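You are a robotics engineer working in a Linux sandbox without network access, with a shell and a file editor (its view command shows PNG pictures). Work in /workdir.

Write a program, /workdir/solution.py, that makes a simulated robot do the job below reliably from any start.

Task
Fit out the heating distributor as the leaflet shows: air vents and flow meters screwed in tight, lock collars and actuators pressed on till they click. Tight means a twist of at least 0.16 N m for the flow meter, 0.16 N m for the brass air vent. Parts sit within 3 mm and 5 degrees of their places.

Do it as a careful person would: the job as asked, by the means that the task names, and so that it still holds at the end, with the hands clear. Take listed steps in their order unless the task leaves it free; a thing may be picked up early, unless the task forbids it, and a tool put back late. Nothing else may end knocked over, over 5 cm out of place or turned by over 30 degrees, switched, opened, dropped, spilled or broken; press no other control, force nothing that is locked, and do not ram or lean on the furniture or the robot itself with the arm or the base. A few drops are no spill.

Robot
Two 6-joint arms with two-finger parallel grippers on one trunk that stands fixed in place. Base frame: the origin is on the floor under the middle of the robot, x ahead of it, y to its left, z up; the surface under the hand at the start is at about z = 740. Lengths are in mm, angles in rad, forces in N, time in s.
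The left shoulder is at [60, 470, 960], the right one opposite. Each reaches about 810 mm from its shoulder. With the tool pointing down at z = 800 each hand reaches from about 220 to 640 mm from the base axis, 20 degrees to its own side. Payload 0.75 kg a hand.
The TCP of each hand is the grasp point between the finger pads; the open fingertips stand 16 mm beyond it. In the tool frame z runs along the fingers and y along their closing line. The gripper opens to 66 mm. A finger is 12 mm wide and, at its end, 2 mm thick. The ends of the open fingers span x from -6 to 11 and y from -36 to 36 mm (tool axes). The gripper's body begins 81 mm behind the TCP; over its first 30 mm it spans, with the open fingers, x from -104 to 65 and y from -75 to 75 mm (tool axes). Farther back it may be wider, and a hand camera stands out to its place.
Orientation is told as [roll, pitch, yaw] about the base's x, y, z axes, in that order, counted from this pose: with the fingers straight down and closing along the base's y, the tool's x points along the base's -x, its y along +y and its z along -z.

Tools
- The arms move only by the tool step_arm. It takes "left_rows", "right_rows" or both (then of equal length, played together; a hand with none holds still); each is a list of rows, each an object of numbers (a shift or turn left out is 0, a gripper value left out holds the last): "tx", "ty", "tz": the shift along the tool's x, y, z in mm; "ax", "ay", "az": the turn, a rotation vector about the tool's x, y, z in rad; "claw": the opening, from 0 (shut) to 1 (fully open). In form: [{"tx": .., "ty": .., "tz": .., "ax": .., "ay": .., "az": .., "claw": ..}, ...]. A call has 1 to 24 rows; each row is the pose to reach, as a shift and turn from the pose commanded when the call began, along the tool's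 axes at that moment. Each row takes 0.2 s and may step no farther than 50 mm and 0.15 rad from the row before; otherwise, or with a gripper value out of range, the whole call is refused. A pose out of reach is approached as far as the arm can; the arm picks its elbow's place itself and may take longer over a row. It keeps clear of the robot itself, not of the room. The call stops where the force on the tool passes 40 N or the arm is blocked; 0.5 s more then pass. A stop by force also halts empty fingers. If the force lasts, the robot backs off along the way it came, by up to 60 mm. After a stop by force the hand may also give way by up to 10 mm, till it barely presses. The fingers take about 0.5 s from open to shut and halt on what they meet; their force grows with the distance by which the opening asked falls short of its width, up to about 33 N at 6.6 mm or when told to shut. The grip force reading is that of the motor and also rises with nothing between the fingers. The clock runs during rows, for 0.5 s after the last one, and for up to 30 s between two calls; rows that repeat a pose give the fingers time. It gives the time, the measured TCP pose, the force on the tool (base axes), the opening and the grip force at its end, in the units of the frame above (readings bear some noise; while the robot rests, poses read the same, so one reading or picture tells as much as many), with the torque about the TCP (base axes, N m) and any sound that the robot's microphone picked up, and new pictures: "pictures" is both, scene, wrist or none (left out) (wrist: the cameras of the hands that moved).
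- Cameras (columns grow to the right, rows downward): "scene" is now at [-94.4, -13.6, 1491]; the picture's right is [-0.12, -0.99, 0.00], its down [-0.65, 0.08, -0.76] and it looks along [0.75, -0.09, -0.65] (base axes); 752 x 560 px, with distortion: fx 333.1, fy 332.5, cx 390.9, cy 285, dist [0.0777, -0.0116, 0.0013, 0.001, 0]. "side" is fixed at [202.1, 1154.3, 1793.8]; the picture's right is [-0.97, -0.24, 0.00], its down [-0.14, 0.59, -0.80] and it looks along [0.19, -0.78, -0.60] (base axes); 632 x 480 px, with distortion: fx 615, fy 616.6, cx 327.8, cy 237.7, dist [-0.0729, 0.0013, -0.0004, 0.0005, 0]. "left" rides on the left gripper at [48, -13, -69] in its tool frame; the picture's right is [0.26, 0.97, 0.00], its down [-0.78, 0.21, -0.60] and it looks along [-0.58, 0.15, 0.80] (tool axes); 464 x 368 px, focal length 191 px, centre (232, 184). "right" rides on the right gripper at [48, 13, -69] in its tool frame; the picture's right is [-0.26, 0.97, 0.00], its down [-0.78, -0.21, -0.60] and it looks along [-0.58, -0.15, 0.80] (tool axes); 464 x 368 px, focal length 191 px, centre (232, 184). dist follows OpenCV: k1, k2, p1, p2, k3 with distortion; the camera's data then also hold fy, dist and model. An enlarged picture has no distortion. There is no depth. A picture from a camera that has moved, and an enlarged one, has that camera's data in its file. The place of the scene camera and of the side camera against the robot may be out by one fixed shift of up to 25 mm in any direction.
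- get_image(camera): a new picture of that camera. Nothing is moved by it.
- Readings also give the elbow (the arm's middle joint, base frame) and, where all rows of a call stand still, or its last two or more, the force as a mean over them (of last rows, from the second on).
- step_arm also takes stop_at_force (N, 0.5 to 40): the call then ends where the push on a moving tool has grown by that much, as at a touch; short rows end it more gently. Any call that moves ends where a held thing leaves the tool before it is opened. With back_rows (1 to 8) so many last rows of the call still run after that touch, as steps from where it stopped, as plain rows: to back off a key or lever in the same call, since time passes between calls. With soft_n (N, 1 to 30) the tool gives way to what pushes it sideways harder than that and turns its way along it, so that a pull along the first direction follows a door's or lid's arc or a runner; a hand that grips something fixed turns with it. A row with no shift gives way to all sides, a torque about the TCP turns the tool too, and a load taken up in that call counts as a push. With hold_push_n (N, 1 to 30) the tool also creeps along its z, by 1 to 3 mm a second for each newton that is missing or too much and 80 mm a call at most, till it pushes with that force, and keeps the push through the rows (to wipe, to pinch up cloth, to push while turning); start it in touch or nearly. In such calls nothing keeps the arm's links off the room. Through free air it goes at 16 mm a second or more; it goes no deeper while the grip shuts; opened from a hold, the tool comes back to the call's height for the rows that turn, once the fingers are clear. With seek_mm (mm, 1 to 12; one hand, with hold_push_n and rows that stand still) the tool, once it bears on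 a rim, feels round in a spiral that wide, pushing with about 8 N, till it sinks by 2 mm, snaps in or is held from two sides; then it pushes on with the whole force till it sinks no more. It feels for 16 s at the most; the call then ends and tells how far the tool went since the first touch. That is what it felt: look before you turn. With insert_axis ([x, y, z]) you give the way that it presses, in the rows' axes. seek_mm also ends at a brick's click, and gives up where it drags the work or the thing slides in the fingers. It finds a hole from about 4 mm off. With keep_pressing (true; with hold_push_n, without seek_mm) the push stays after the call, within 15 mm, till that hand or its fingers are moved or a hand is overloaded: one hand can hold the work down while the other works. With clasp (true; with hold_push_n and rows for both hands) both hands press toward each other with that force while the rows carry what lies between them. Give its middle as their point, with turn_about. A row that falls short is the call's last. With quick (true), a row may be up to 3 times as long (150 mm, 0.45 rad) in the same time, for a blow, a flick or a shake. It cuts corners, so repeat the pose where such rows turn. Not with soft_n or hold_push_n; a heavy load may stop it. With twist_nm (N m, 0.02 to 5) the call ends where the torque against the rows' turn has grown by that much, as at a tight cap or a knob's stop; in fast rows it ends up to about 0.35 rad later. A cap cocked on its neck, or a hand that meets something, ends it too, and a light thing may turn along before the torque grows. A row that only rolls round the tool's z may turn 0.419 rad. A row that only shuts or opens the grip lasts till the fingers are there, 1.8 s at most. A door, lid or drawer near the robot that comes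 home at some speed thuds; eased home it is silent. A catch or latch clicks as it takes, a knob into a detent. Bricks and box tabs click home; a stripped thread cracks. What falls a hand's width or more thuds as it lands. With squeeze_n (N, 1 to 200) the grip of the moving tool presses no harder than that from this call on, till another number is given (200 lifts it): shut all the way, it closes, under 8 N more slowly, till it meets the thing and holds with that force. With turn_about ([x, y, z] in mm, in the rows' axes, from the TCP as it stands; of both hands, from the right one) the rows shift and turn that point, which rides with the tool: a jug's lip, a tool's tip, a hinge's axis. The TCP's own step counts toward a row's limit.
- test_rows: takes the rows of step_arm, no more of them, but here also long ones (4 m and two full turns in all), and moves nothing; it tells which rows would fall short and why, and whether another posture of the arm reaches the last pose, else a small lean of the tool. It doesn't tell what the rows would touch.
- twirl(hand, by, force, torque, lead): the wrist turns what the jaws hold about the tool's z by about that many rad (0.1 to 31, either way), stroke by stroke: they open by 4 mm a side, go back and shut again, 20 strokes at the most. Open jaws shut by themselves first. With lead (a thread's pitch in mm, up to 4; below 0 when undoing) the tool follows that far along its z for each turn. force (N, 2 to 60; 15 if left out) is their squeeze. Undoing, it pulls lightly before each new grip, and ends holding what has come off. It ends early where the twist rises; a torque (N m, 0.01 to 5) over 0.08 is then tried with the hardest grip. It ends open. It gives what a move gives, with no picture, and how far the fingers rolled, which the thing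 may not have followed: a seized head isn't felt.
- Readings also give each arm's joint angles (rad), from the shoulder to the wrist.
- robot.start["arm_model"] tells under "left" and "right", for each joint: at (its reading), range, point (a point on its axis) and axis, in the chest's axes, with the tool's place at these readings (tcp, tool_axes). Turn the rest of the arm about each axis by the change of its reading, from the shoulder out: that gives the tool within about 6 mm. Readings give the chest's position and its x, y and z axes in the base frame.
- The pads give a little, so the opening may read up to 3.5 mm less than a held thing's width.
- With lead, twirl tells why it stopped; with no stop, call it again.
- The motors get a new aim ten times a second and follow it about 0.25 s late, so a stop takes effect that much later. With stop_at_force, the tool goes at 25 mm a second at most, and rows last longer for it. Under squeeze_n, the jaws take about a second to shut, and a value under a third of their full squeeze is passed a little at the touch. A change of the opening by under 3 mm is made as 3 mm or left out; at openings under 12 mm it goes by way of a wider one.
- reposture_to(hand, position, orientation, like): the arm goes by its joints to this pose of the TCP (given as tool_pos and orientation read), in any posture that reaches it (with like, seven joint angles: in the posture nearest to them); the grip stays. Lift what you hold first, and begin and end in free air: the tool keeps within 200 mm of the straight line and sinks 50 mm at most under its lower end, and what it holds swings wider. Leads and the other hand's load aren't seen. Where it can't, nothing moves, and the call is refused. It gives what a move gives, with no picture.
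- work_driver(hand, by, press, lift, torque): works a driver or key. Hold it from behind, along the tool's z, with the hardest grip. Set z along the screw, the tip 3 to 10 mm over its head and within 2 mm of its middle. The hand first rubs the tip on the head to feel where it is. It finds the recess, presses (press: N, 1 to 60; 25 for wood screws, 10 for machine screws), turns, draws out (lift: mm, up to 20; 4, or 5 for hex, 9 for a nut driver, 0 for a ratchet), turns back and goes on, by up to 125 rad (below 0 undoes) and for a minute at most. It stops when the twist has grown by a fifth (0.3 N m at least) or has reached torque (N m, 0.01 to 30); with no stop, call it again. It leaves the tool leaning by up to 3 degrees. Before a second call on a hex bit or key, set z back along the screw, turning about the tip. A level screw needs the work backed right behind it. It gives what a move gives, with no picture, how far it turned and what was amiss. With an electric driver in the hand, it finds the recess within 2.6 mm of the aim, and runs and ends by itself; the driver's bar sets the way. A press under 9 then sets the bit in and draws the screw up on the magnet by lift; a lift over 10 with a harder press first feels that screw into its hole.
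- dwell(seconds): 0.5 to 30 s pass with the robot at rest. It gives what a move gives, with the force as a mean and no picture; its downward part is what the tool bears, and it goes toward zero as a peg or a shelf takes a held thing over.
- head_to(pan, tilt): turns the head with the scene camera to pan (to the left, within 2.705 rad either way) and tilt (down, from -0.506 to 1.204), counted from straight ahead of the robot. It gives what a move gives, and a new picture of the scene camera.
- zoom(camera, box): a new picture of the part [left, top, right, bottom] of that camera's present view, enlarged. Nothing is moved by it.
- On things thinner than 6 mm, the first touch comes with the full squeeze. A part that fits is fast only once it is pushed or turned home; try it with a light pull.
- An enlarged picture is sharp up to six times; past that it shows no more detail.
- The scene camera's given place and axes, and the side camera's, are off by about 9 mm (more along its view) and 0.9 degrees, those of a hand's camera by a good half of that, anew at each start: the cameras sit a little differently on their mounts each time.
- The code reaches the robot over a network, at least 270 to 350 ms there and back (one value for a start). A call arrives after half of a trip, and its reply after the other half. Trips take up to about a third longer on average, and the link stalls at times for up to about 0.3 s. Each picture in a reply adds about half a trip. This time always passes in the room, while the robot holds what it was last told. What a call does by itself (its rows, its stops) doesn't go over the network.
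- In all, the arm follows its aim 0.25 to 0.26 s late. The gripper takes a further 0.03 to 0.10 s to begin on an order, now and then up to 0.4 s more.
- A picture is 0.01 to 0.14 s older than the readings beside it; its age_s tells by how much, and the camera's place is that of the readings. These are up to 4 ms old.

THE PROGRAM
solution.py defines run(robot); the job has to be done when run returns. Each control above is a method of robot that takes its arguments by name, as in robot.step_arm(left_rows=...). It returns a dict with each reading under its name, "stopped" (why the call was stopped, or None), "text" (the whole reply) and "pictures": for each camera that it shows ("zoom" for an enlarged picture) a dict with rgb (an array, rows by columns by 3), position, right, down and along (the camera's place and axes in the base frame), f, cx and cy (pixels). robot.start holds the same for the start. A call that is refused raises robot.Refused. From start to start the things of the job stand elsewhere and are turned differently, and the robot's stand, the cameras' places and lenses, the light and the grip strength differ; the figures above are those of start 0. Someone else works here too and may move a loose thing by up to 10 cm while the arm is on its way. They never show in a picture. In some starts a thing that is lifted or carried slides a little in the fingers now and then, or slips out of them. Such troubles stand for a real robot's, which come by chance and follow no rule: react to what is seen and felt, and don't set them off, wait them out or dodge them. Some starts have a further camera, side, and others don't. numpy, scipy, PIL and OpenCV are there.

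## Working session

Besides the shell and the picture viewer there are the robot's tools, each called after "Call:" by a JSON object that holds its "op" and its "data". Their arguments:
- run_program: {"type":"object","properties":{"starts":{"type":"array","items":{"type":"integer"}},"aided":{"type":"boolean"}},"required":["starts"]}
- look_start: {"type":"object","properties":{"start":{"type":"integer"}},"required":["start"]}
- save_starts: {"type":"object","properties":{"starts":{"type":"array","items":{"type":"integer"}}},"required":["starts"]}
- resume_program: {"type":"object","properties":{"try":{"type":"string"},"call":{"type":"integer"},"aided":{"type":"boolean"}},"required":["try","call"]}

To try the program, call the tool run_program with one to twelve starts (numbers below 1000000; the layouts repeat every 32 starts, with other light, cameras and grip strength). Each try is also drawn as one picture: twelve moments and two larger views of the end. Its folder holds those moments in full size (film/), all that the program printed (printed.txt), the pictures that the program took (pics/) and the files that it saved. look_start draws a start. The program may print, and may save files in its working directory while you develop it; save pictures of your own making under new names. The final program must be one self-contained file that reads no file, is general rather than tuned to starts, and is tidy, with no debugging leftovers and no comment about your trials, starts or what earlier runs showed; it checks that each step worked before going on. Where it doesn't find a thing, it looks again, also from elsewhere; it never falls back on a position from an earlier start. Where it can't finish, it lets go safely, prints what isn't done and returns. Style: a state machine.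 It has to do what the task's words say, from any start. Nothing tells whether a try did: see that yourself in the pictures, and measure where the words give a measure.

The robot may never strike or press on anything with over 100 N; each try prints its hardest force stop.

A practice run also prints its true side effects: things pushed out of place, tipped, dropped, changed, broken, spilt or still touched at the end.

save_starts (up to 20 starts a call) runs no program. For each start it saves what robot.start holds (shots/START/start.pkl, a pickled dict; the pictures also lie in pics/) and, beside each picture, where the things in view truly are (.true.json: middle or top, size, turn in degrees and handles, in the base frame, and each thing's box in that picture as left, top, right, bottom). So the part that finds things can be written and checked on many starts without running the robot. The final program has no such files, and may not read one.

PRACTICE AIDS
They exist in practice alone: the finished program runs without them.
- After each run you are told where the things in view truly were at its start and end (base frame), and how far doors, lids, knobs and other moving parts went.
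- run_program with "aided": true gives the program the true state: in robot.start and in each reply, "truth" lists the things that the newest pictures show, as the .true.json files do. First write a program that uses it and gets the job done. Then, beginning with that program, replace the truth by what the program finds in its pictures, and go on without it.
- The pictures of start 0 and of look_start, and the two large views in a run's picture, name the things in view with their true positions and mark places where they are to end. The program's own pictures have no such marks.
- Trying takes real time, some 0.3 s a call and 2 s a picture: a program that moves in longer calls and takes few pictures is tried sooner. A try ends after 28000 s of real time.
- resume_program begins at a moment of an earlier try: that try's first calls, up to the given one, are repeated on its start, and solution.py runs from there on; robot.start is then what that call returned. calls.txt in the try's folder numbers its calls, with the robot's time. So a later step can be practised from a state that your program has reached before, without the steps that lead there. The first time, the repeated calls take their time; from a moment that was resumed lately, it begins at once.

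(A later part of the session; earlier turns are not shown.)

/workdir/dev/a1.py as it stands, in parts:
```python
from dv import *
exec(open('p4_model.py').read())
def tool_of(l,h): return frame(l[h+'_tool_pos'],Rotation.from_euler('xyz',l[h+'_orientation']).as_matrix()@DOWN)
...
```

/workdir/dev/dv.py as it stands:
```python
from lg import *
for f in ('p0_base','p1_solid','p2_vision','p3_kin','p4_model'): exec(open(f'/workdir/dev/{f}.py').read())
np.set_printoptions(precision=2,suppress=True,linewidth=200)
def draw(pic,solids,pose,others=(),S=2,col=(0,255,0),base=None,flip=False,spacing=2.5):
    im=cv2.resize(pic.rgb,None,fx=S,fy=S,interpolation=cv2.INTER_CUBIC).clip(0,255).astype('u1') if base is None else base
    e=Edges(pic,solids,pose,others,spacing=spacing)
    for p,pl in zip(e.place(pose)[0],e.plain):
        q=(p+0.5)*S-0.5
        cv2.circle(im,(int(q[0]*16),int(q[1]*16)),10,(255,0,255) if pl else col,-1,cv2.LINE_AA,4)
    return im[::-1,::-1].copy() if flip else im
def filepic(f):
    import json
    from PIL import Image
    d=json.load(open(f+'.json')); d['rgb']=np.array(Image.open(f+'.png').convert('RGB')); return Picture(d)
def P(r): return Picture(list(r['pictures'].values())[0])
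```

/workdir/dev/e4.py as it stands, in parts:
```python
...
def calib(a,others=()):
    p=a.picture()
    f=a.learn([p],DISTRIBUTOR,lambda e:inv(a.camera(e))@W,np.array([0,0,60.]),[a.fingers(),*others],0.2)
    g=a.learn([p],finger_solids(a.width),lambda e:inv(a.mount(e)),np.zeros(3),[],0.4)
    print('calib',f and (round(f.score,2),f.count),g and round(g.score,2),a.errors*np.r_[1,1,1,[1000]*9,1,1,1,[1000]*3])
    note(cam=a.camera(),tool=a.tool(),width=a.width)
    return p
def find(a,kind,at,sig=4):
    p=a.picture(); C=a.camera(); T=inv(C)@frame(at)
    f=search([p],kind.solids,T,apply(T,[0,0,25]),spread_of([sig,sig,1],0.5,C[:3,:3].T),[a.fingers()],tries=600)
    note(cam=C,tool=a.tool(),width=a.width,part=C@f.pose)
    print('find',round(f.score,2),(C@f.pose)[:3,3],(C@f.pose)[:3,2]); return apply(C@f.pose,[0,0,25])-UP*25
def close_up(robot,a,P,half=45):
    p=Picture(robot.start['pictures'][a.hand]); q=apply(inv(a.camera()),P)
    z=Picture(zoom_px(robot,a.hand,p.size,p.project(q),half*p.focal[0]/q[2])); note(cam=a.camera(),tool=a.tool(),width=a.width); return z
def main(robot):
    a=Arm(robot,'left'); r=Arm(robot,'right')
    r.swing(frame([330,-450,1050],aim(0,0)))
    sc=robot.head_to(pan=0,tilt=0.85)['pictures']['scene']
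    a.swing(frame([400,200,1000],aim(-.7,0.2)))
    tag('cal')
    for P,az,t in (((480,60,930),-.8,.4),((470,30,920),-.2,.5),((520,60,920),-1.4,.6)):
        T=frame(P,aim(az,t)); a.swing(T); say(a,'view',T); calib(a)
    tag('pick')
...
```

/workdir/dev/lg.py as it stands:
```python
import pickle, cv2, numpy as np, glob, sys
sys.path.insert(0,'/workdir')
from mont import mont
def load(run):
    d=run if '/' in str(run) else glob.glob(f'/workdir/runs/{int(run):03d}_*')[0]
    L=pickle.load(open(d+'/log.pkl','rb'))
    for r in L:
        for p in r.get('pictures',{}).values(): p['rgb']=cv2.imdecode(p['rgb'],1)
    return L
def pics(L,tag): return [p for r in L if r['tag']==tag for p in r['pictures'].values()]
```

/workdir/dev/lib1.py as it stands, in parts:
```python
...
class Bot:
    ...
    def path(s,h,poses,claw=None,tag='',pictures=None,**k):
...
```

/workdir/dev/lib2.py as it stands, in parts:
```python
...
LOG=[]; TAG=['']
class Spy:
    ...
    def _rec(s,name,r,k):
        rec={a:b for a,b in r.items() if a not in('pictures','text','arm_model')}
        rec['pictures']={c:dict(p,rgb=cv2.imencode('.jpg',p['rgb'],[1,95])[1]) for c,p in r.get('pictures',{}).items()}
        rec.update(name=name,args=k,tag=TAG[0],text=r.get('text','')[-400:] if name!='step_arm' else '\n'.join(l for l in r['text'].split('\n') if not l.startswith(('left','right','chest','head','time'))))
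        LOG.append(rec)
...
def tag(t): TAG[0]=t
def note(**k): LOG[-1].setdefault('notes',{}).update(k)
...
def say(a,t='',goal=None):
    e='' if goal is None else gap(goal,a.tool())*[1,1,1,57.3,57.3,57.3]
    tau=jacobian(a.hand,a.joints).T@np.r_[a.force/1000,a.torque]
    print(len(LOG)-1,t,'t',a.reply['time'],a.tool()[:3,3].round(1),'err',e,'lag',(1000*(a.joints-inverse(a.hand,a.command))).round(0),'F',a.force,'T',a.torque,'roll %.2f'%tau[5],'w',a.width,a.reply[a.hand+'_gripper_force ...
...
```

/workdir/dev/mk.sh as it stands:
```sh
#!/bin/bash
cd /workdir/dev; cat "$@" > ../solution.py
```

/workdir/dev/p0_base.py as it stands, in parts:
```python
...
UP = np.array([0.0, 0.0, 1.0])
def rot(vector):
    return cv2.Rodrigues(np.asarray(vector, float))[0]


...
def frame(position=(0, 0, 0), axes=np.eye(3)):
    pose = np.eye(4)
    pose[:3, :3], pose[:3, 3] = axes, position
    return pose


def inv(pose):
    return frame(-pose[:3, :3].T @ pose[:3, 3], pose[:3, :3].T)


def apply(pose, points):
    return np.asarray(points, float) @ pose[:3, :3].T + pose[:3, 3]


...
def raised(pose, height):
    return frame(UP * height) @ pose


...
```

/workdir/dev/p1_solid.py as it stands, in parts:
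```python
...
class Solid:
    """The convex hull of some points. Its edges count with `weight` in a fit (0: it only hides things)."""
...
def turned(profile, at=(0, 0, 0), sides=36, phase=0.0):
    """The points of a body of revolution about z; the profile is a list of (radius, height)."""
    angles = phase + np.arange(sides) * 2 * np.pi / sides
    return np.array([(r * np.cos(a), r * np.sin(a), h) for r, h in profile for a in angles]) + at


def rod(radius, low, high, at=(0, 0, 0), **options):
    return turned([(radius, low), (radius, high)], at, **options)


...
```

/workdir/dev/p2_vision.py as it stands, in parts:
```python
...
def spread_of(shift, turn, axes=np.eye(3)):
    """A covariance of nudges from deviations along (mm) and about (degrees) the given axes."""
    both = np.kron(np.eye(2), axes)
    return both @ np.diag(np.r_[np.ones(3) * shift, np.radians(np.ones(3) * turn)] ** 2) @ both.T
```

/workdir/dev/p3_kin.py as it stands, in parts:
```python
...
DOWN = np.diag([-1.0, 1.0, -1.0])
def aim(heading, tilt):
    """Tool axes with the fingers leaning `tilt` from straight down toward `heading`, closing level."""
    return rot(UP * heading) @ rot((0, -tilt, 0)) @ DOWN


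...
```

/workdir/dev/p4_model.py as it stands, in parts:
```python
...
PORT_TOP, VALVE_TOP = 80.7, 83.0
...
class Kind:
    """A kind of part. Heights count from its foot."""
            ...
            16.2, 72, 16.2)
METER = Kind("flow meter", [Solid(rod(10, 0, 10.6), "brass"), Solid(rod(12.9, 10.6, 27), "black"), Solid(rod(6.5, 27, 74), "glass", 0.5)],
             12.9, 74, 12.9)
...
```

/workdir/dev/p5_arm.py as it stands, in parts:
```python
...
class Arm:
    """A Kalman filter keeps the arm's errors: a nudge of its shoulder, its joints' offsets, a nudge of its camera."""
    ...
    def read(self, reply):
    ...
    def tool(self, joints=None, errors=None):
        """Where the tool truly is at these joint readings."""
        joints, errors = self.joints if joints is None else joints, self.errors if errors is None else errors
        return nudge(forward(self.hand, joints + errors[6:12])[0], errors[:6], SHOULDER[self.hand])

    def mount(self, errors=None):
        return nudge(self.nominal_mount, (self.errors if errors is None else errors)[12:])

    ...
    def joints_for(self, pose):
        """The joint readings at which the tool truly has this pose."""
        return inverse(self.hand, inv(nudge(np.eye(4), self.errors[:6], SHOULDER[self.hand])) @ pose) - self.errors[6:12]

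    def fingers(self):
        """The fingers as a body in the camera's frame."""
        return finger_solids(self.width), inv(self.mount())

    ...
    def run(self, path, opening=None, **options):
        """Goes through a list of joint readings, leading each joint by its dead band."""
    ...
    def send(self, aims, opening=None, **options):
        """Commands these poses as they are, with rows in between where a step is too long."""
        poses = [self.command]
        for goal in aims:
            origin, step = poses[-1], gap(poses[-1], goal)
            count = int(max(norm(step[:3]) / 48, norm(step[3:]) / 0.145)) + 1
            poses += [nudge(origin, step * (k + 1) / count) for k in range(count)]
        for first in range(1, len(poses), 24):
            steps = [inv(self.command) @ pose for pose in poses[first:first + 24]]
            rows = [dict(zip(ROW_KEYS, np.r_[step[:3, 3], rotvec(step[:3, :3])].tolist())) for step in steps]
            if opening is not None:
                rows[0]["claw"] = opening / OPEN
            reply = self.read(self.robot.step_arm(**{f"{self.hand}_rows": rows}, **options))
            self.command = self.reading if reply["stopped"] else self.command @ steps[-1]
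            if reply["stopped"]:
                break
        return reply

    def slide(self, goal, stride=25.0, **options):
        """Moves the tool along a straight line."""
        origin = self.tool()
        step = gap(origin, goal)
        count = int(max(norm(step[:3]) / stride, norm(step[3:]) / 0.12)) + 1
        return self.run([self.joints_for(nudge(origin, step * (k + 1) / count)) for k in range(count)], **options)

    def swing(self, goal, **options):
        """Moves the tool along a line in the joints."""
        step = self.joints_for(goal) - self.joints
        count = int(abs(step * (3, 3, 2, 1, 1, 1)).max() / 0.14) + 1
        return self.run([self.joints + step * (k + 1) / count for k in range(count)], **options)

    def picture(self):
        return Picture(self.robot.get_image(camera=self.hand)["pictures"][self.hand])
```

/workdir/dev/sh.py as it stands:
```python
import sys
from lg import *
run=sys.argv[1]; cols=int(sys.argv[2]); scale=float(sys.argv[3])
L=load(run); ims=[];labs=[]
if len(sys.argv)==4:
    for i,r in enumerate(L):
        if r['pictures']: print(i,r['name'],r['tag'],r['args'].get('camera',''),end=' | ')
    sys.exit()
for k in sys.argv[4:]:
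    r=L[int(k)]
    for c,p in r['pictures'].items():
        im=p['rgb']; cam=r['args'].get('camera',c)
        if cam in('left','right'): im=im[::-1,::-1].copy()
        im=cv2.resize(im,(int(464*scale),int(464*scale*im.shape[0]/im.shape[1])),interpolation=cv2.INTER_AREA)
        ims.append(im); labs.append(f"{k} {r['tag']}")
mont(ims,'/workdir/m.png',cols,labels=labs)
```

View /workdir/m.png

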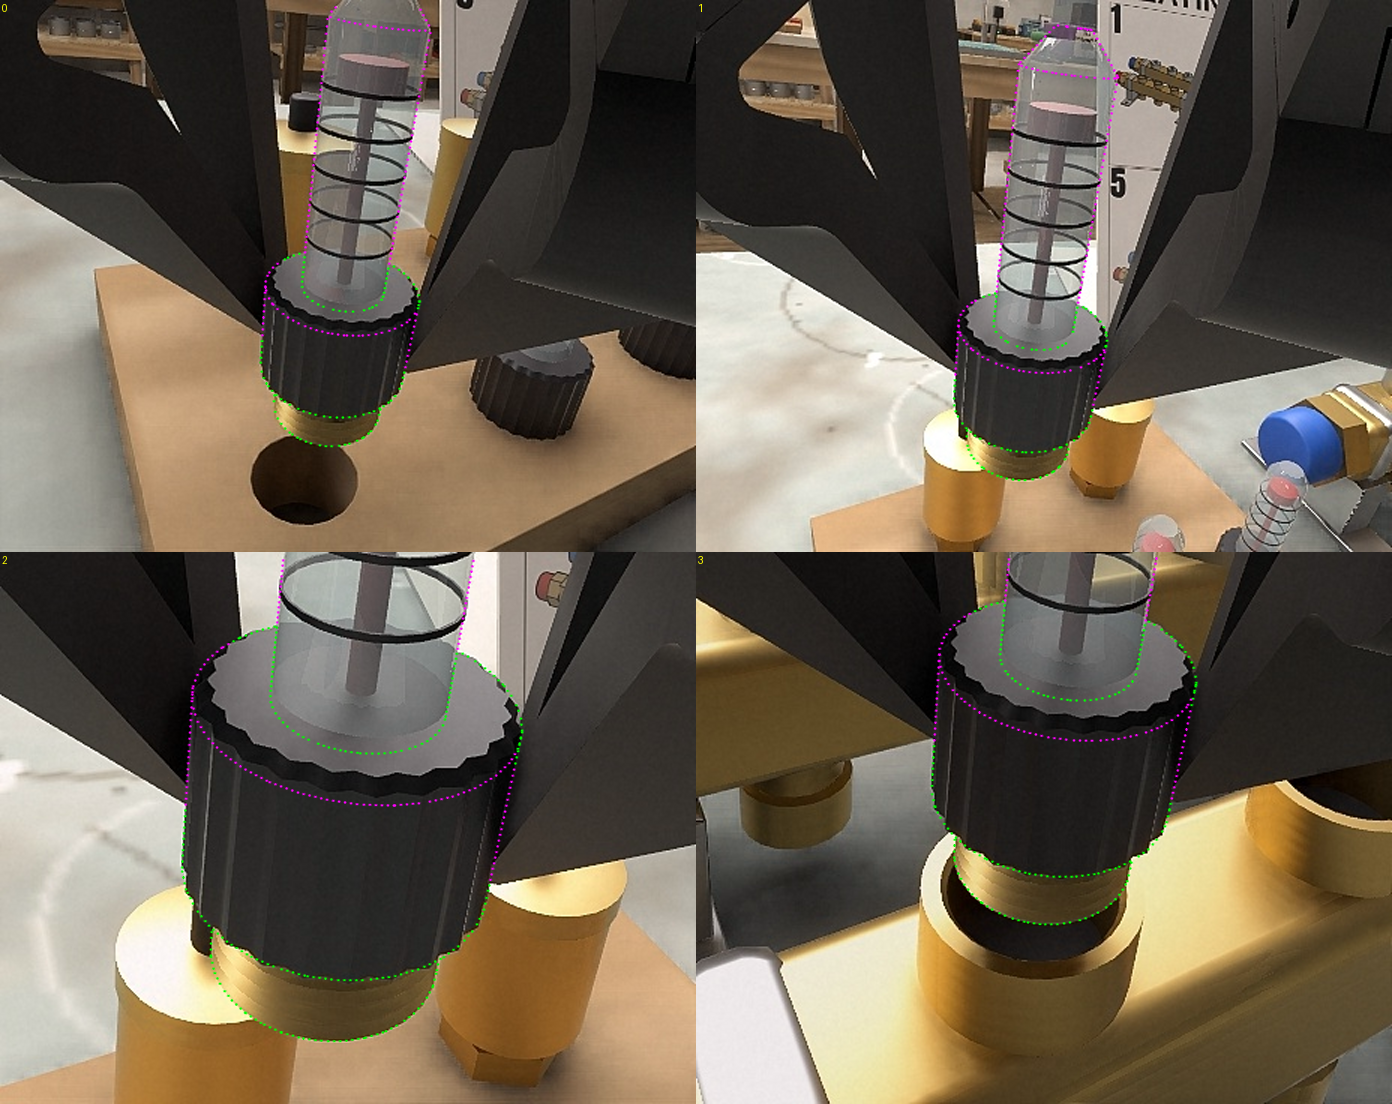

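```bash
cd /workdir/dev; python3 - <<'EOF'
s=open('p4_model.py').read()
s=s.replace('''METER = Kind("flow meter", [Solid(rod(10, 0, 10.6), "brass"), Solid(rod(12.9, 10.6, 27), "black"), Solid(rod(6.5, 27, 74), "glass", 0.5)],''','''METER = Kind("flow meter", [Solid(rod(10, 0, 10.6), "brass"), Solid(rod(12.9, 10.6, 27.5), "black"),
                            Solid(turned([(6.9, 27.5), (6.9, 69), (3.5, 74)]), "glass", 0.5)],''')
open('p4_model.py','w').write(s)
s=open('e4.py').read()
open('e0.py','w').write(s[:s.index('def main')]+'''
def in_hand(robot,a,kind,held,mid,half,sig=2):
    p=a.picture(); z=close_up(robot,a,apply(a.tool()@held,[0,0,mid]),half); M=inv(a.mount())
    f=(search if sig>1 else fit)([z],kind.solids,M@held,M[:3,3],spread_of([sig,.4,sig],[.6,sig,.01],M[:3,:3]),[a.fingers()])
    h=inv(M)@f.pose; T=a.tool()@h; note(part=T)
    print('  held',round(f.score,2),h[:3,3],'pitch %.1f roll %.1f'%(np.degrees(np.arctan2(-h[0,2],-h[2,2])),np.degrees(h[1,2])),'world',T[:3,3],np.degrees(T[:2,2]))
    return h
def start(robot,hand):
    a=Arm(robot,hand); o=Arm(robot,'right' if hand=='left' else 'left'); s=1 if hand=='left' else -1
    o.swing(frame([330,-s*450,1050],aim(0,0)))
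    sc=robot.head_to(pan=0,tilt=0.85)['pictures']['scene']
    T=frame([400,s*200,1000],aim(-.7*s,0.2)); a.swing(T)
    a.read(robot.reposture_to(hand=hand,position=T[:3,3].tolist(),orientation=Rotation.from_matrix(T[:3,:3]@DOWN).as_euler('xyz').tolist())); a.command=T; a.sag=np.zeros(6); say(a,'rep',T)
    tag('cal')
    for P,az,t in (((480,60,930),-.8,.4),((470,30,920),-.2,.5),((520,60,920),-1.4,.6)):
        T=frame(np.array(P)*(1,s,1),aim(az*s,t)); a.swing(T); calib(a)
    return a,sc
def pick(robot,a,kind,foot,H,az,tilt,opening=50):
    tag('pick')
    a.swing(frame(foot+[-40*np.cos(az),-40*np.sin(az),170],aim(az,tilt)))
    foot=find(a,kind,foot)
    G=frame(foot+UP*H,aim(az,tilt)); back=lambda d:G@frame((0,0,-d))
    a.slide(back(70),opening=opening); foot=find(a,kind,foot); G=frame(foot+UP*H,aim(az,tilt))
    for d in (25,8,0): a.slide(back(d))
    say(a,'at',G); a.send([a.command]*3,opening=0); say(a,'shut',G)
    held=inv(a.tool())@frame(foot,rot(UP*az))
    a.slide(raised(a.tool(),25),stride=8); a.slide(raised(G,130))
    return held
''')
EOF
cat > e5.py <<'EOF'
def main(robot):
    a,sc=start(robot,'left')
    held=pick(robot,a,METER,np.array([553,291,751.]),26,-.6,.5)
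    held=in_hand(robot,a,METER,held,30,60)
    port=apply(W,[-50,55,PORT_TOP]); tag('port')
    at=lambda h,az: frame(port+UP*h,rot(UP*az))@inv(held)
    A0,A1=-.77+.8,-.77-.8
    a.swing(at(50,A0))
    for d in (25,12,6,3,2):
        a.slide(at(d,A0)); say(a,'down',at(d,A0))
        if d in (12,3): calib(a,[(METER.solids,inv(a.mount())@held)])
    held=in_hand(robot,a,METER,held,10,40,1)
    for d in (-2,-6,-12,-20):
        a.send([raised(a.command,-4 if d>-10 else -8)]); say(a,'in',at(0,A0))
    held=in_hand(robot,a,METER,held,10,40,1)
    tag('screw')
    for k in range(7):
        z=(a.tool()@held)[2,3]-port[2]
        for seg in np.linspace(A0,A1,13)[1:].reshape(3,4):
            a.sag[1]=0.021
            a.run([a.joints_for(at(z,az))+[0,.015,0,0,0,0] for az in seg]); say(a,'turn',at(z,seg[-1]))
        held=in_hand(robot,a,METER,held,10,40,1)
        z=(a.tool()@held)[2,3]-port[2]
        a.sag[1]=0.021; a.way[:]=0; a.run([a.joints]*3,opening=40)
        a.run([a.joints_for(at(z+1,az)) for az in np.linspace(A1,A0,13)[1:]]); a.slide(at(z,A0)); say(a,'back',at(z,A0))
        a.send([a.command]*3,opening=0); say(a,'shut',at(z,A0))
        held=in_hand(robot,a,METER,held,10,40,1)
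EOF
./mk.sh p0_base.py p1_solid.py p2_vision.py p3_kin.py p4_model.py p5_arm.py lib2.py e0.py e5.py; python3 -c "import sys; sys.path.insert(0,'..'); import solution"
```

```text
(no output)
```

Call:
{"op": "run_program", "data": {"starts": [0]}}

```text
start 0: the program crashed; ended at 90 s after 62 calls; force stops 0; side effects: hm meter1 is still touched; picture: runs/007_start0/film.png
truly, at the start (base frame, mm): brass air vent middle [624.0, 274.0, 787.0], turned -83.0 degrees; brass air vent middle [632.0, 204.0, 787.0], turned -83.0 degrees; flow meter middle [553.0, 291.0, 788.0], turned -83.0 degrees; flow meter middle [560.0, 231.0, 788.0], turned -83.0 degrees; flow meter middle [567.0, 171.0, 788.0], turned -83.0 degrees; red lock collar middle [491.0, -183.0, 753.0], turned -96.0 degrees; red lock collar middle [489.0, -335.0, 753.0], turned -123.0 degrees; red lock collar middle [386.0, -388.0, 753.0], turned -74.0 degrees; white valve actuator middle [551.0, -188.0, 767.0], turned -98.0 degrees; white valve actuator middle [545.0, -253.0, 767.0], turned -82.0 degrees; white valve actuator middle [583.0, -370.0, 767.0], turned -69.0 degrees
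truly, at the end (base frame, mm): brass air vent middle [624.0, 273.0, 787.0], turned -84.0 degrees; brass air vent middle [632.0, 204.0, 787.0], turned -84.0 degrees; flow meter middle [500.0, 45.0, 854.0], turned 84.0 degrees; flow meter middle [561.0, 231.0, 788.0], turned -84.0 degrees; flow meter middle [568.0, 171.0, 788.0], turned -83.0 degrees; red lock collar middle [491.0, -183.0, 753.0], turned -96.0 degrees; red lock collar middle [489.0, -335.0, 753.0], turned -123.0 degrees; red lock collar middle [386.0, -388.0, 753.0], turned -74.0 degrees; white valve actuator middle [551.0, -188.0, 767.0], turned -98.0 degrees; white valve actuator middle [545.0, -253.0, 767.0], turned -82.0 degrees; white valve actuator middle [583.0, -370.0, 767.0], turned -69.0 degrees; drilled wooden block middle [595.0, 235.0, 751.0], turned -84.0 degrees; leaflet middle [816.0, -91.0, 873.0], turned -101.0 degrees
-0.34 -0.25 -1.09  0.35  0.12 -0.23] lag [ 1.  8. 10. -2.  5.  2.] F [-7.3  7.7  2.4] T [0.03 0.05 0.06] roll -0.04 w 24.1 33.0
  held 0.29 [17.19 -0.06 22.06] pitch 28.8 roll -0.4 world [499.38  45.05 817.15] [ 2.26 -0.11]
51 turn t 76.3 [504.5  43.  844.9] err [ 0.33 -0.2   0.15  0.21 -0.11  0.25] lag [ -6.  30.  -2.  15.  13. -12.] F [ 4.1 -5.4  5.7] T [0.59 0.17 0.05] roll 0.17 w 24.1 33.1
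52 turn t 78.0 [503.   41.3 844.6] err [ 0.39 -0.1  -0.15 -0.19 -0.07  0.09] lag [ -6. -12.  10.  10.   3.  -4.] F [-14.5  12.2  12.5] T [ 0.2  -0.32  0.  ] roll 0.19 w 24.1 32.3
53 turn t 79.6 [500.8  40.8 844.6] err [ 0.41  0.1  -0.2  -0.51  0.02  0.62] lag [ -9. -15.  33.  -5. -21.   7.] F [-15.3  12.3  10.4] T [ 0.2  -0.24  0.1 ] roll 0.04 w 24.1 32.9
  held 0.3 [17.39  0.02 21.5 ] pitch 29.5 roll -0.7 world [500.63  45.39 817.3 ] [-0.34 -0.16]
58 back t 86.6 [502.8  32.6 875.7] err [ -1.94 -12.95  31.11  -2.83   1.12   0.19] lag [   -7.    24.   819.   272. -1324.  -446.] F [-2.8  5.9 -5.4] T [-0.07 -0.11 -0.1 ] roll 0.06 w 40.7 1.1
59 shut t 88.3 [510.3  45.6 875.2] err [ 5.61  0.04 30.65 -1.7   1.52  1.66] lag [ -682.   555.   819.  1061. -2141.  -934.] F [3.5 3.1 0.9] T [ 0.34  0.18 -0.03] roll 0.18 w 9.7 33.1
  held 0.08 [16.5  -0.12 21.82] pitch 29.1 roll -0.8 world [506.06  44.11 848.24] [1.05 1.6 ]
Traceback (most recent call last):
  File "solution.py", line 609, in run
    try: main(Spy(robot))
         ~~~~^^^^^^^^^^^^
  File "solution.py", line 676, in main
    a.run([a.joints_for(at(z,az))+[0,.015,0,0,0,0] for az in seg]); say(a,'turn',at(z,seg[-1]))
    ~~~~~^^^^^^^^^^^^^^^^^^^^^^^^^^^^^^^^^^^^^^^^^^^^^^^^^^^^^^^^^
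  File "solution.py", line 539, in run
    reply = self.send(aims, opening, **options)
  File "solution.py", line 557, in send
    reply = self.read(self.robot.step_arm(**{f"{self.hand}_rows": rows}, **options))
                      ~~~~~~~~~~~~~~~~~~~^^^^^^^^^^^^^^^^^^^^^^^^^^^^^^^^^^^^^^^^^^
  File "solution.py", line 592, in f
    r=getattr(s._r,name)(**k); s._rec(name,r,k)
Refused: row 1 steps farther than a row can; nothing moved
```

```bash
cd /workdir/dev; cut -c1-260 ../runs/007_start0/printed.txt | head -32; python3 - <<'EOF'
from dv import *
L=load(7)
for i in range(50,60): print(i,L[i]['name'],L[i]['stopped'] if 'stopped' in L[i] else '',L[i].get('left_joint angles'),repr(L[i]['text'][:200]))
print(L[3]['text'])
EOF
python3 sh.py 7 4 0.9 46 50 55 61
```

```text
5 rep t 14.0 [398.9 199.8 987.8] err [ -1.1   -0.2  -12.2    1.27   1.25  -0.08] lag [-4. 24.  5.  5.  2. -3.] F [ 3.1 -3.4  1.3] T [0.2  0.18 0.02] roll -0.01 w 65.9 0.1
calib (np.float64(0.46), 717) 0.72 [  0.11  -6.21  -0.12   0.44   0.1    7.85   4.49   3.43   1.81   0.06  12.16 -23.21   0.77  -0.87 -10.1   -4.86  -1.86   8.12]
calib (np.float64(0.49), 867) 0.73 [  0.65  -4.3   -1.72   1.2   -1.06   6.06   4.73   4.06  -5.78  -0.96  23.91 -25.86   0.85  -0.86 -10.06  -5.57  -3.66   8.16]
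calib (np.float64(0.46), 644) 0.69 [  4.09  -1.45  -2.94   1.69  -0.48   0.18  -0.98   1.91  -7.86   5.95  33.48 -37.8    0.87  -0.67 -10.15  -3.33  -3.44   9.55]
find 0.53 [555.69 289.23 750.96] [-0.  0.  1.]
find 0.47 [554.7  289.66 750.83] [-0. -0.  1.]
18 at t 36.8 [556.2 289.5 779.3] err [ 1.59 -0.16  2.51 -0.   -0.4   0.22] lag [ 3. -5. 15.  8.  3. -9.] F [-9.8  3.6  7.1] T [-0.06  0.26 -0.07] roll -0.03 w 50.0 0.0
19 shut t 38.5 [557.8 288.1 779. ] err [ 3.17 -1.57  2.19  0.13 -0.41  0.06] lag [  0.   1.   5.  21.   7. -20.] F [-9.9  3.   5.8] T [-0.02 -0.16  0.06] roll -0.02 w 24.1 32.5
  held 0.42 [15.58  0.04 23.79] pitch 26.6 roll -0.4 world [552.37 289.83 879.48] [-2.06  0.82]
25 down t 48.1 [504.4  43.5 876.2] err [ 0.87 -1.78  2.29 -0.18 -0.33  0.24] lag [ 1. 11. -8. -2. 10.  1.] F [ 2.7 -4.   2.7] T [0.18 0.11 0.07] roll 0.02 w 24.1 33.6
26 down t 49.1 [504.1  45.  863.5] err [ 0.59 -0.29  2.57 -0.37 -0.29 -0.05] lag [-4.  5.  2. -2.  1.  1.] F [ 1.5 -2.3  3.3] T [0.11 0.14 0.04] roll 0.01 w 24.1 32.2
calib (np.float64(0.45), 765) 0.62 [  4.39  -1.41  -3.37   2.08  -0.66   0.12   0.58   1.15  -7.22   4.45  33.75 -37.71   0.85  -0.65 -10.17  -3.08  -3.27   9.54]
28 down t 50.8 [503.2  46.  851.9] err [-0.31  0.66 -3.04  0.18  0.27  0.18] lag [ 3. 10. -1. -4.  6.  0.] F [-4.2  6.5  1.6] T [-0.11 -0.12 -0.09] roll 0.03 w 24.1 33.3
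29 down t 51.9 [503.4  45.2 850.7] err [-0.06 -0.14 -1.27  0.02 -0.02 -0.13] lag [ 2. 53.  1. -2.  1.  1.] F [ 11.6 -14.9  -3. ] T [0.13 0.16 0.06] roll 0.00 w 24.1 32.9
calib (np.float64(0.44), 703) 0.61 [  4.27  -1.24  -3.3    1.99  -0.57   0.05   0.49   1.48  -7.81   4.4   33.35 -37.98   0.85  -0.62 -10.24  -2.82  -3.06   9.5 ]
31 down t 53.6 [502.6  45.5 850.8] err [-0.85  0.19 -0.17  0.13  0.08 -0.11] lag [ 1. 52. 11. -3. -2.  3.] F [ 2.5 -2.4 -4.7] T [-0.18 -0.08 -0.05] roll -0.04 w 24.1 33.5
  held 0.31 [15.32  0.04 22.96] pitch 24.6 roll -0.7 world [499.17  45.36 823.4 ] [-1.92 -0.5 ]
34 in t 55.7 [503.2  44.8 852.1] err [-1.34 -0.67  4.12  0.35 -2.03  0.04] lag [ 1. 48.  2. -6.  7.  8.] F [ 4.6 -5.7 -2.2] T [0.16 0.15 0.08] roll -0.00 w 24.1 32.9
35 in t 56.7 [503.7  44.  852.5] err [-0.92 -1.48  4.58 -0.06 -2.2  -0.05] lag [  2.  41.  -0. -10.   7.  12.] F [ 2.5 -3.8 -2.2] T [0.19 0.11 0.06] roll 0.03 w 24.1 33.5
36 in t 57.8 [504.3  42.3 851.1] err [-0.25 -3.17  3.13 -0.72 -2.67  0.14] lag [  1.  32.  -4. -10.   7.   8.] F [ 7.1 -8.5  1.2] T [0.1  0.15 0.09] roll -0.04 w 24.1 32.5
37 in t 58.8 [505.4  41.4 849.9] err [ 0.8  -4.07  1.99 -1.17 -3.08  0.07] lag [  1.  22.  -7. -11.   8.  11.] F [ 5.6 -6.7  3.3] T [0.15 0.16 0.06] roll 0.01 w 24.1 33.3
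  held 0.32 [15.54 -0.04 22.43] pitch 24.7 roll -0.6 world [502.03  40.39 822.87] [-2.89  1.24]
40 turn t 61.5 [505.1  42.6 846. ] err [ 0.6  -0.45 -3.78  0.5   0.01 -0.22] lag [-6. 38. -8.  9.  8. -4.] F [  9.4 -10.5   2.9] T [0.49 0.05 0.04] roll 0.13 w 24.5 32.6
41 turn t 63.1 [503.3  40.9 845.8] err [ 0.48 -0.29 -3.95 -0.08 -0.13 -0.27] lag [ -4.  -9.   7.   2. -10.   5.] F [-9.4  7.1  6.5] T [ 0.1  -0.53  0.02] roll 0.21 w 24.5 33.1
42 turn t 64.9 [500.9  40.2 845.5] err [ 0.41 -0.14 -4.27 -0.06 -0.07  0.27] lag [ -5. -11.  13.   2. -20.   1.] F [-8.6  5.3  4.4] T [-0.03 -0.58  0.07] roll 0.19 w 24.5 33.1
  held 0.3 [16.94 -0.07 22.49] pitch 26.7 roll -0.6 world [500.58  46.17 817.95] [-0.04 -1.9 ]
47 back t 71.9 [504.9  46.7 844.8] err [-0.36  1.15 -0.86  0.56  0.22  0.1 ] lag [ 2.  8.  9. -1. 11. -1.] F [-10.6  12.4   1.9] T [0.2  0.09 0.09] roll 0.01 w 40.3 0.0
48 shut t 73.6 [504.9  45.3 844.6] err [-0.34 -0.25 -1.09  0.35  0.12 -0.23] lag [ 1.  8. 10. -2.  5.  2.] F [-7.3  7.7  2.4] T [0.03 0.05 0.06] roll -0.04 w 24.1 33.0
  held 0.29 [17.19 -0.06 22.06] pitch 28.8 roll -0.4 world [499.38  45.05 817.15] [ 2.26 -0.11]
51 turn t 76.3 [504.5  43.  844.9] err [ 0.33 -0.2   0.15  0.21 -0.11  0.25] lag [ -6.  30.  -2.  15.  13. -12.] F [ 4.1 -5.4  5.7] T [0.59 0.17 0.05] roll 0.17 w 24.1 33.1
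52 turn t 78.0 [503.   41.3 844.6] err [ 0.39 -0.1  -0.15 -0.19 -0.07  0.09] lag [ -6. -12.  10.  10.   3.  -4.] F [-14.5  12.2  12.5] T [ 0.2  -0.32  0.  ] roll 0.19 w 24.1 32.3
53 turn t 79.6 [500.8  40.8 844.6] err [ 0.41  0.1  -0.2  -0.51  0.02  0.62] lag [ -9. -15.  33.  -5. -21.   7.] F [-15.3  12.3  10.4] T [ 0.2  -0.24  0.1 ] roll 0.04 w 24.1 32.9
50 zoom None None '2.95 times; it has an f, cx and cy of its own'
51 step_arm None [0.817, 0.731, 0.0, 1.257, -0.223, 0.656, 0.415] ''
52 step_arm None [0.721, 0.733, 0.0, 1.255, 0.258, 0.66, -0.515] ''
53 step_arm None [0.648, 0.838, 0.0, 1.059, 0.497, 0.953, -1.176] ''
54 get_image None None 'taken'
55 zoom None None '2.95 times; it has an f, cx and cy of its own'
56 step_arm None [0.646, 0.848, 0.0, 1.044, 0.489, 0.965, -1.169] ''
57 step_arm None [0.876, 0.799, 0.0, 1.068, -0.485, 0.941, 1.129] ''
58 step_arm None [0.894, 0.799, 0.0, 1.014, -0.41, 0.981, 1.061] ''
59 step_arm None [0.874, 0.799, 0.0, 1.014, -0.415, 1.0, 1.059] ''
```

View /workdir/m.png

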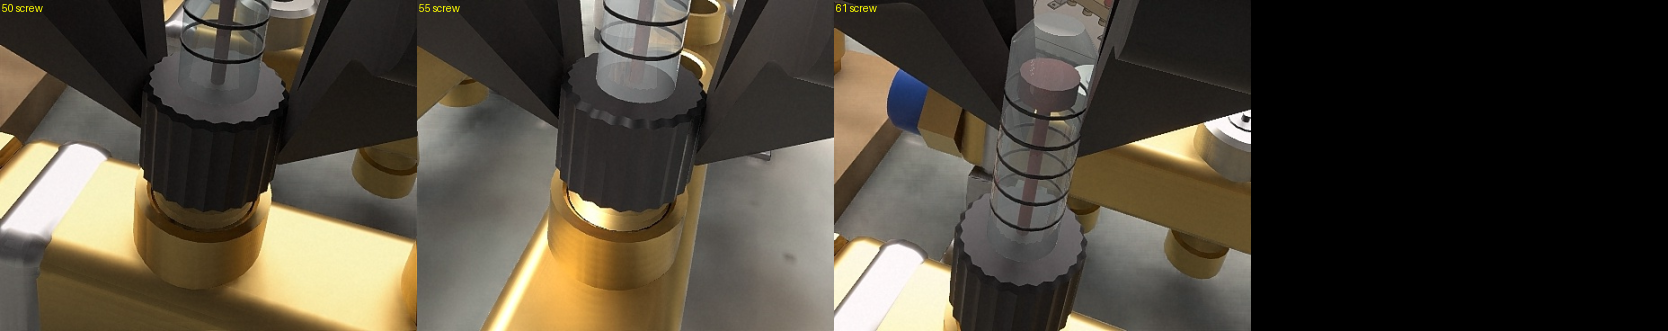

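```bash
cd /workdir/dev; python3 - <<'EOF'
s=open('p5_arm.py').read()
s=s.replace('self.command @ steps[-1]','poses[first:first + 24][-1]')
open('p5_arm.py','w').write(s)
s=open('e5.py').read()
s=s.replace('for d in (25,12,6,3,2):','for d in (25,12,5):').replace('if d in (12,3)','if d in (12,5)').replace('range(7)','range(12)')
s=s.replace('''    for d in (-2,-6,-12,-20):
        a.send([raised(a.command,-4 if d>-10 else -8)]); say(a,'in',at(0,A0))
''','''    for d in (0,-3,-6):
        a.slide(at(d,A0)); say(a,'in',at(0,A0))
''').replace('''        a.send([a.command]*3,opening=0); say(a,'shut',at(z,A0))
        held=in_hand(robot,a,METER,held,10,40,1)''','''        a.send([a.command]*3,opening=0); held=inv(a.tool())@frame(port+UP*z,rot(UP*A0))''').replace("; say(a,'back',at(z,A0))","")
s=s.replace("say(a,'turn',at(z,seg[-1]))","print(len(LOG)-1,a.force,a.torque,'roll %.2f'%(a.torque@a.reading[:3,2]),end=' | ')")
open('e5.py','w').write(s)
EOF
./mk.sh p0_base.py p1_solid.py p2_vision.py p3_kin.py p4_model.py p5_arm.py lib2.py e0.py e5.py; python3 -c "import sys; sys.path.insert(0,'..'); import solution"
```

```text
(no output)
```

Call:
{"op": "run_program", "data": {"starts": [0]}}

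```text
start 0: the program ran to its end; ended at 218 s after 144 calls; force stops 1, the hardest at 40 N; side effects: hm meter1 is still touched; picture: runs/008_start0/film.png
truly, at the start (base frame, mm): brass air vent middle [624.0, 274.0, 787.0], turned -83.0 degrees; brass air vent middle [632.0, 204.0, 787.0], turned -83.0 degrees; flow meter middle [553.0, 291.0, 788.0], turned -83.0 degrees; flow meter middle [560.0, 231.0, 788.0], turned -83.0 degrees; flow meter middle [567.0, 171.0, 788.0], turned -83.0 degrees; red lock collar middle [491.0, -183.0, 753.0], turned -96.0 degrees; red lock collar middle [489.0, -335.0, 753.0], turned -123.0 degrees; red lock collar middle [386.0, -388.0, 753.0], turned -74.0 degrees; white valve actuator middle [551.0, -188.0, 767.0], turned -98.0 degrees; white valve actuator middle [545.0, -253.0, 767.0], turned -82.0 degrees; white valve actuator middle [583.0, -370.0, 767.0], turned -69.0 degrees
truly, at the end (base frame, mm): brass air vent middle [625.0, 273.0, 787.0], turned -84.0 degrees; brass air vent middle [632.0, 204.0, 787.0], turned -84.0 degrees; flow meter middle [500.0, 45.0, 850.0], turned 17.0 degrees; flow meter middle [561.0, 231.0, 788.0], turned -83.0 degrees; flow meter middle [568.0, 171.0, 788.0], turned -83.0 degrees; red lock collar middle [491.0, -183.0, 753.0], turned -96.0 degrees; red lock collar middle [489.0, -335.0, 753.0], turned -123.0 degrees; red lock collar middle [386.0, -388.0, 753.0], turned -74.0 degrees; white valve actuator middle [551.0, -188.0, 767.0], turned -98.0 degrees; white valve actuator middle [545.0, -253.0, 767.0], turned -82.0 degrees; white valve actuator middle [583.0, -370.0, 767.0], turned -69.0 degrees; drilled wooden block middle [595.0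, 235.0, 751.0], turned -84.0 degrees; leaflet middle [816.0, -91.0, 873.0], turned -101.0 degrees
] roll 0.07 |   held 0.25 [17.25  0.23 15.95] pitch 28.3 roll -1.2 world [500.81  45.47 814.2 ] [-0.5  -0.08]
100 [ 10.9 -11.4   2.4] [ 0.38 -0.09  0.17] roll 0.04 | 101 [-3.7  2.4  6.3] [-0.11 -0.37  0.05] roll 0.09 | 102 [-3.8 -0.2  5.2] [-0.29 -0.48  0.11] roll 0.14 |   held 0.12 [16.94  0.31 15.01] pitch 28.6 roll -1.2 world [500.71  43.04 813.66] [-0.53  0.42]
109 [ 14.3 -16.    0.8] [ 0.52 -0.18  0.57] roll -0.22 | 110 [-0.5 -1.7  3.3] [-0.09 -0.64  0.15] roll 0.13 | 111 [-0.8 -4.1  4.6] [-0.22 -0.62  0.15] roll 0.18 |   held 0.11 [14.14  0.49 13.89] pitch 27.8 roll -1.0 world [500.97  39.38 813.06] [-0.53  1.43]
118 [ 21.4 -20.9  -0.8] [0.17 0.05 0.52] roll -0.39 |    >> 119 stops so far: 1, the hardest at 40 N | stopped in row 4 (left hand): the force on the tool passed its limit at 40 N (the readings are from after the stop); the commanded pose is now the measured one
119 [ 0.2  0.6 -1.5] [-0.03 -0.37 -0.15] roll 0.24 |    >> 120 stops so far: 1, the hardest at 40 N
120 [-0.1 -4.2 -3.4] [-0.3  -0.54  0.06] roll 0.21 |   held 0.05 [11.99  0.3  11.06] pitch 27.3 roll -0.2 world [500.99  38.58 816.32] [-0.28  1.74]
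   >> 123 stops so far: 1, the hardest at 40 N
   >> 124 stops so far: 1, the hardest at 40 N
   >> 125 stops so far: 1, the hardest at 40 N
   >> 126 stops so far: 1, the hardest at 40 N
   >> 127 stops so far: 1, the hardest at 40 N
127 [ 13.9 -16.   -3.4] [ 0.22 -0.06  0.19] roll -0.06 |    >> 128 stops so far: 1, the hardest at 40 N
128 [ 1.5 -3.6 -2.7] [-0.33 -0.28  0.06] roll -0.03 |    >> 129 stops so far: 1, the hardest at 40 N
129 [ 0.  -5.1 -4.3] [-0.17 -0.27  0.03] roll 0.10 |   held 0.11 [15.35 -0.11 13.5 ] pitch 27.1 roll 0.5 world [500.26  42.66 816.07] [-0.15  1.55]
   >> 132 stops so far: 1, the hardest at 40 N
   >> 133 stops so far: 1, the hardest at 40 N
   >> 134 stops so far: 1, the hardest at 40 N
   >> 135 stops so far: 1, the hardest at 40 N
   >> 136 stops so far: 1, the hardest at 40 N
136 [  9.9 -13.1  -1.3] [0.29 0.07 0.11] roll 0.01 |    >> 137 stops so far: 1, the hardest at 40 N
137 [-7.9  4.8  0.8] [-0.21 -0.2   0.06] roll -0.03 |    >> 138 stops so far: 1, the hardest at 40 N
138 [-8.3  4.2  0.5] [-0.09 -0.09  0.06] roll -0.01 |   held 0.14 [17.79 -0.36 14.43] pitch 27.6 roll 0.6 world [500.04  45.85 816.79] [-0.29  0.58]
   >> 141 stops so far: 1, the hardest at 40 N
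   >> 142 stops so far: 1, the hardest at 40 N
   >> 143 stops so far: 1, the hardest at 40 N
   >> 144 stops so far: 1, the hardest at 40 N
```

```bash
cd /workdir/dev; cut -c1-300 ../runs/008_start0/printed.txt | sed -n 8,30p; sed -i "s/if not l.startswith(('left','right','chest','head','time'))/if not l.startswith(('left','right','chest','head','time','stops so'))/" lib2.py; python3 sh.py 8 4 0.9 32 41 50 59 68 77 86 95 104 113 122 140
```

```text
19 shut t 37.8 [558.1 287.6 779.6] err [ 3.6  -1.68  2.7  -0.3  -0.47  0.13] lag [ 2. -0.  6.  1.  5.  4.] F [-6.9  3.6  6.4] T [ 0.11 -0.01 -0.03] roll 0.08 w 24.5 32.9
  held 0.42 [15.36 -0.08 23.96] pitch 26.6 roll 0.0 world [552.63 290.03 879.13] [-1.76  0.88]
25 down t 47.1 [504.3  43.1 876.5] err [ 1.17 -2.21  2.49 -0.44 -0.11 -0.07] lag [ 2.  8. -5. -7.  4.  6.] F [ 1.9 -1.7  2.8] T [0.15 0.11 0.09] roll -0.01 w 24.5 33.2
26 down t 48.1 [503.6  44.8 862.6] err [ 0.46 -0.49  1.56 -0.07 -0.03  0.11] lag [ 2.  9. -6. -6.  8.  5.] F [ 1.9 -2.6  2.3] T [0.06 0.14 0.11] roll -0.07 w 24.5 32.7
calib (np.float64(0.45), 742) 0.64 [  5.67  -0.89  -2.52   1.77  -1.3   -1.77  -0.33   1.9   -4.47   6.7   32.93 -43.26   0.91  -0.53 -10.26  -1.68  -3.12  10.14]
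28 down t 49.8 [503.7  45.3 855. ] err [ 0.54  0.04  0.97 -0.07  0.    0.28] lag [ 3. 10. -9. -7. 11.  2.] F [ 1.2 -2.6  3.1] T [0.15 0.14 0.08] roll -0.00 w 24.5 33.2
calib (np.float64(0.45), 705) 0.61 [  5.91  -0.3   -2.4    1.88  -1.6   -2.38  -0.47   2.68  -4.79   6.31  32.07 -43.93   0.92  -0.51 -10.34  -1.54  -2.89  10.19]
  held 0.28 [15.28 -0.04 23.03] pitch 24.4 roll -0.4 world [500.37  45.19 827.39] [-2.22 -0.45]
32 in t 52.6 [503.7  46.1 847.9] err [-0.87  0.65 -0.04  0.07 -0.15 -0.21] lag [-5.  4. 13.  4. -4. -6.] F [-10.9  11.7   1.7] T [-0.13 -0.14 -0.09] roll 0.03 w 24.5 32.8
33 in t 53.7 [504.4  45.5 845.8] err [-0.17  0.06 -2.15 -0.03 -0.09 -0.15] lag [-4.  0. 13.  3. -4.  4.] F [-10.3  10.4   3.5] T [ 0.07 -0.01 -0.03] roll 0.06 w 24.5 33.0
34 in t 54.7 [504.7  45.3 845.7] err [ 0.13 -0.14 -2.25 -0.03 -0.15 -0.15] lag [-5. -6. 10.  3.  7.  7.] F [-4.7  3.4 10.5] T [0.54 0.29 0.06] roll 0.17 w 24.5 32.9
  held 0.24 [15.3  -0.08 23.93] pitch 24.6 roll -0.2 world [500.76  44.92 817.62] [0.01 0.32]
37 [ 5.7 -7.6  4.6] [0.59 0.01 0.02] roll 0.20 | 38 [-12.8  10.4   8.9] [ 0.17 -0.4   0.01] roll 0.18 | 39 [-14.6  11.6   9.9] [ 0.09 -0.45  0.06] roll 0.15 |   held 0.27 [16.4  -0.28 22.71] pitch 27.6 roll -0.1 world [500.41  46.63 817.53] [ 0.27 -2.65]
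46 [ 4.8 -6.5  4.4] [0.49 0.17 0.05] roll 0.12 | 47 [-12.3  10.6   8.9] [ 0.09 -0.31  0.03] roll 0.12 | 48 [-12.4  10.2   9.6] [ 0.18 -0.15  0.06] roll 0.02 |   held 0.3 [17.5  -0.14 21.87] pitch 28.4 roll -0.2 world [500.49  45.73 817.05] [-0.05 -0.41]
55 [ 2.8 -5.3  4.4] [0.39 0.2  0.05] roll 0.07 | 56 [-14.6  13.4  10.7] [ 0.19 -0.16  0.09] roll 0.04 | 57 [-14.7  11.9   8.9] [ 0.19 -0.26  0.08] roll 0.06 |   held 0.28 [16.99 -0.14 19.93] pitch 28.7 roll -0.1 world [500.52  45.96 816.66] [-0.09 -0.15]
64 [ 2.4 -4.5  4.7] [0.36 0.17 0.06] roll 0.06 | 65 [-16.   15.3  11.8] [ 0.12 -0.22  0.09] roll 0.05 | 66 [-16.4  11.8  10. ] [ 0.09 -0.33  0.12] roll 0.06 |   held 0.29 [16.96  0.08 19.94] pitch 29.0 roll -0.4 world [501.03  45.45 815.83] [-0.43 -0.21]
73 [ 2.6 -4.7  5.7] [0.53 0.21 0.04] roll 0.14 | 74 [-16.   13.2  11.5] [ 0.2  -0.32  0.07] roll 0.13 | 75 [-13.8  10.9   8.3] [ 0.15 -0.46  0.08] roll 0.17 |   held 0.27 [16.73  0.13 18.81] pitch 29.1 roll -0.9 world [500.69  45.58 815.34] [-0.35  0.08]
82 [ 5.3 -6.   4.6] [0.4  0.05 0.12] roll 0.05 | 83 [-7.8  6.2  7.8] [ 0.13 -0.24  0.07] roll 0.08 | 84 [-8.9  6.3  7. ] [ 0.   -0.35  0.22] roll -0.02 |   held 0.26 [16.5   0.27 16.43] pitch 28.4 roll -0.9 world [500.82  45.05 814.84] [-0.23  0.64]
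91 [ 5.6 -6.4  4. ] [0.46 0.13 0.1 ] roll 0.07 | 92 [-11.    8.    7.9] [ 0.09 -0.38  0.07] roll 0.13 | 93 [-11.    5.5   8.5] [ 0.02 -0.35  0.12] roll 0.07 |   held 0.25 [17.25  0.23 15.95] pitch 28.3 roll -1.2 world [500.81  45.47 814.2 ] [-0.5  -0.08]
100 [ 10.9 -11.4   2.4] [ 0.38 -0.09  0.17] roll 0.04 | 101 [-3.7  2.4  6.3] [-0.11 -0.37  0.05] roll 0.09 | 102 [-3.8 -0.2  5.2] [-0.29 -0.48  0.11] roll 0.14 |   held 0.12 [16.94  0.31 15.01] pitch 28.6 roll -1.2 world [500.71  43.04 813.66] [-0.53  0.42]
109 [ 14.3 -16.    0.8] [ 0.52 -0.18  0.57] roll -0.22 | 110 [-0.5 -1.7  3.3] [-0.09 -0.64  0.15] roll 0.13 | 111 [-0.8 -4.1  4.6] [-0.22 -0.62  0.15] roll 0.18 |   held 0.11 [14.14  0.49 13.89] pitch 27.8 roll -1.0 world [500.97  39.38 813.06] [-0.53  1.43]
118 [ 21.4 -20.9  -0.8] [0.17 0.05 0.52] roll -0.39 |    >> 119 stops so far: 1, the hardest at 40 N | stopped in row 4 (left hand): the force on the tool passed its limit at 40 N (the readings are from after the stop); the commanded pose is now the measured one
119 [ 0.2  0.6 -1.5] [-0.03 -0.37 -0.15] roll 0.24 |    >> 120 stops so far: 1, the hardest at 40 N
```

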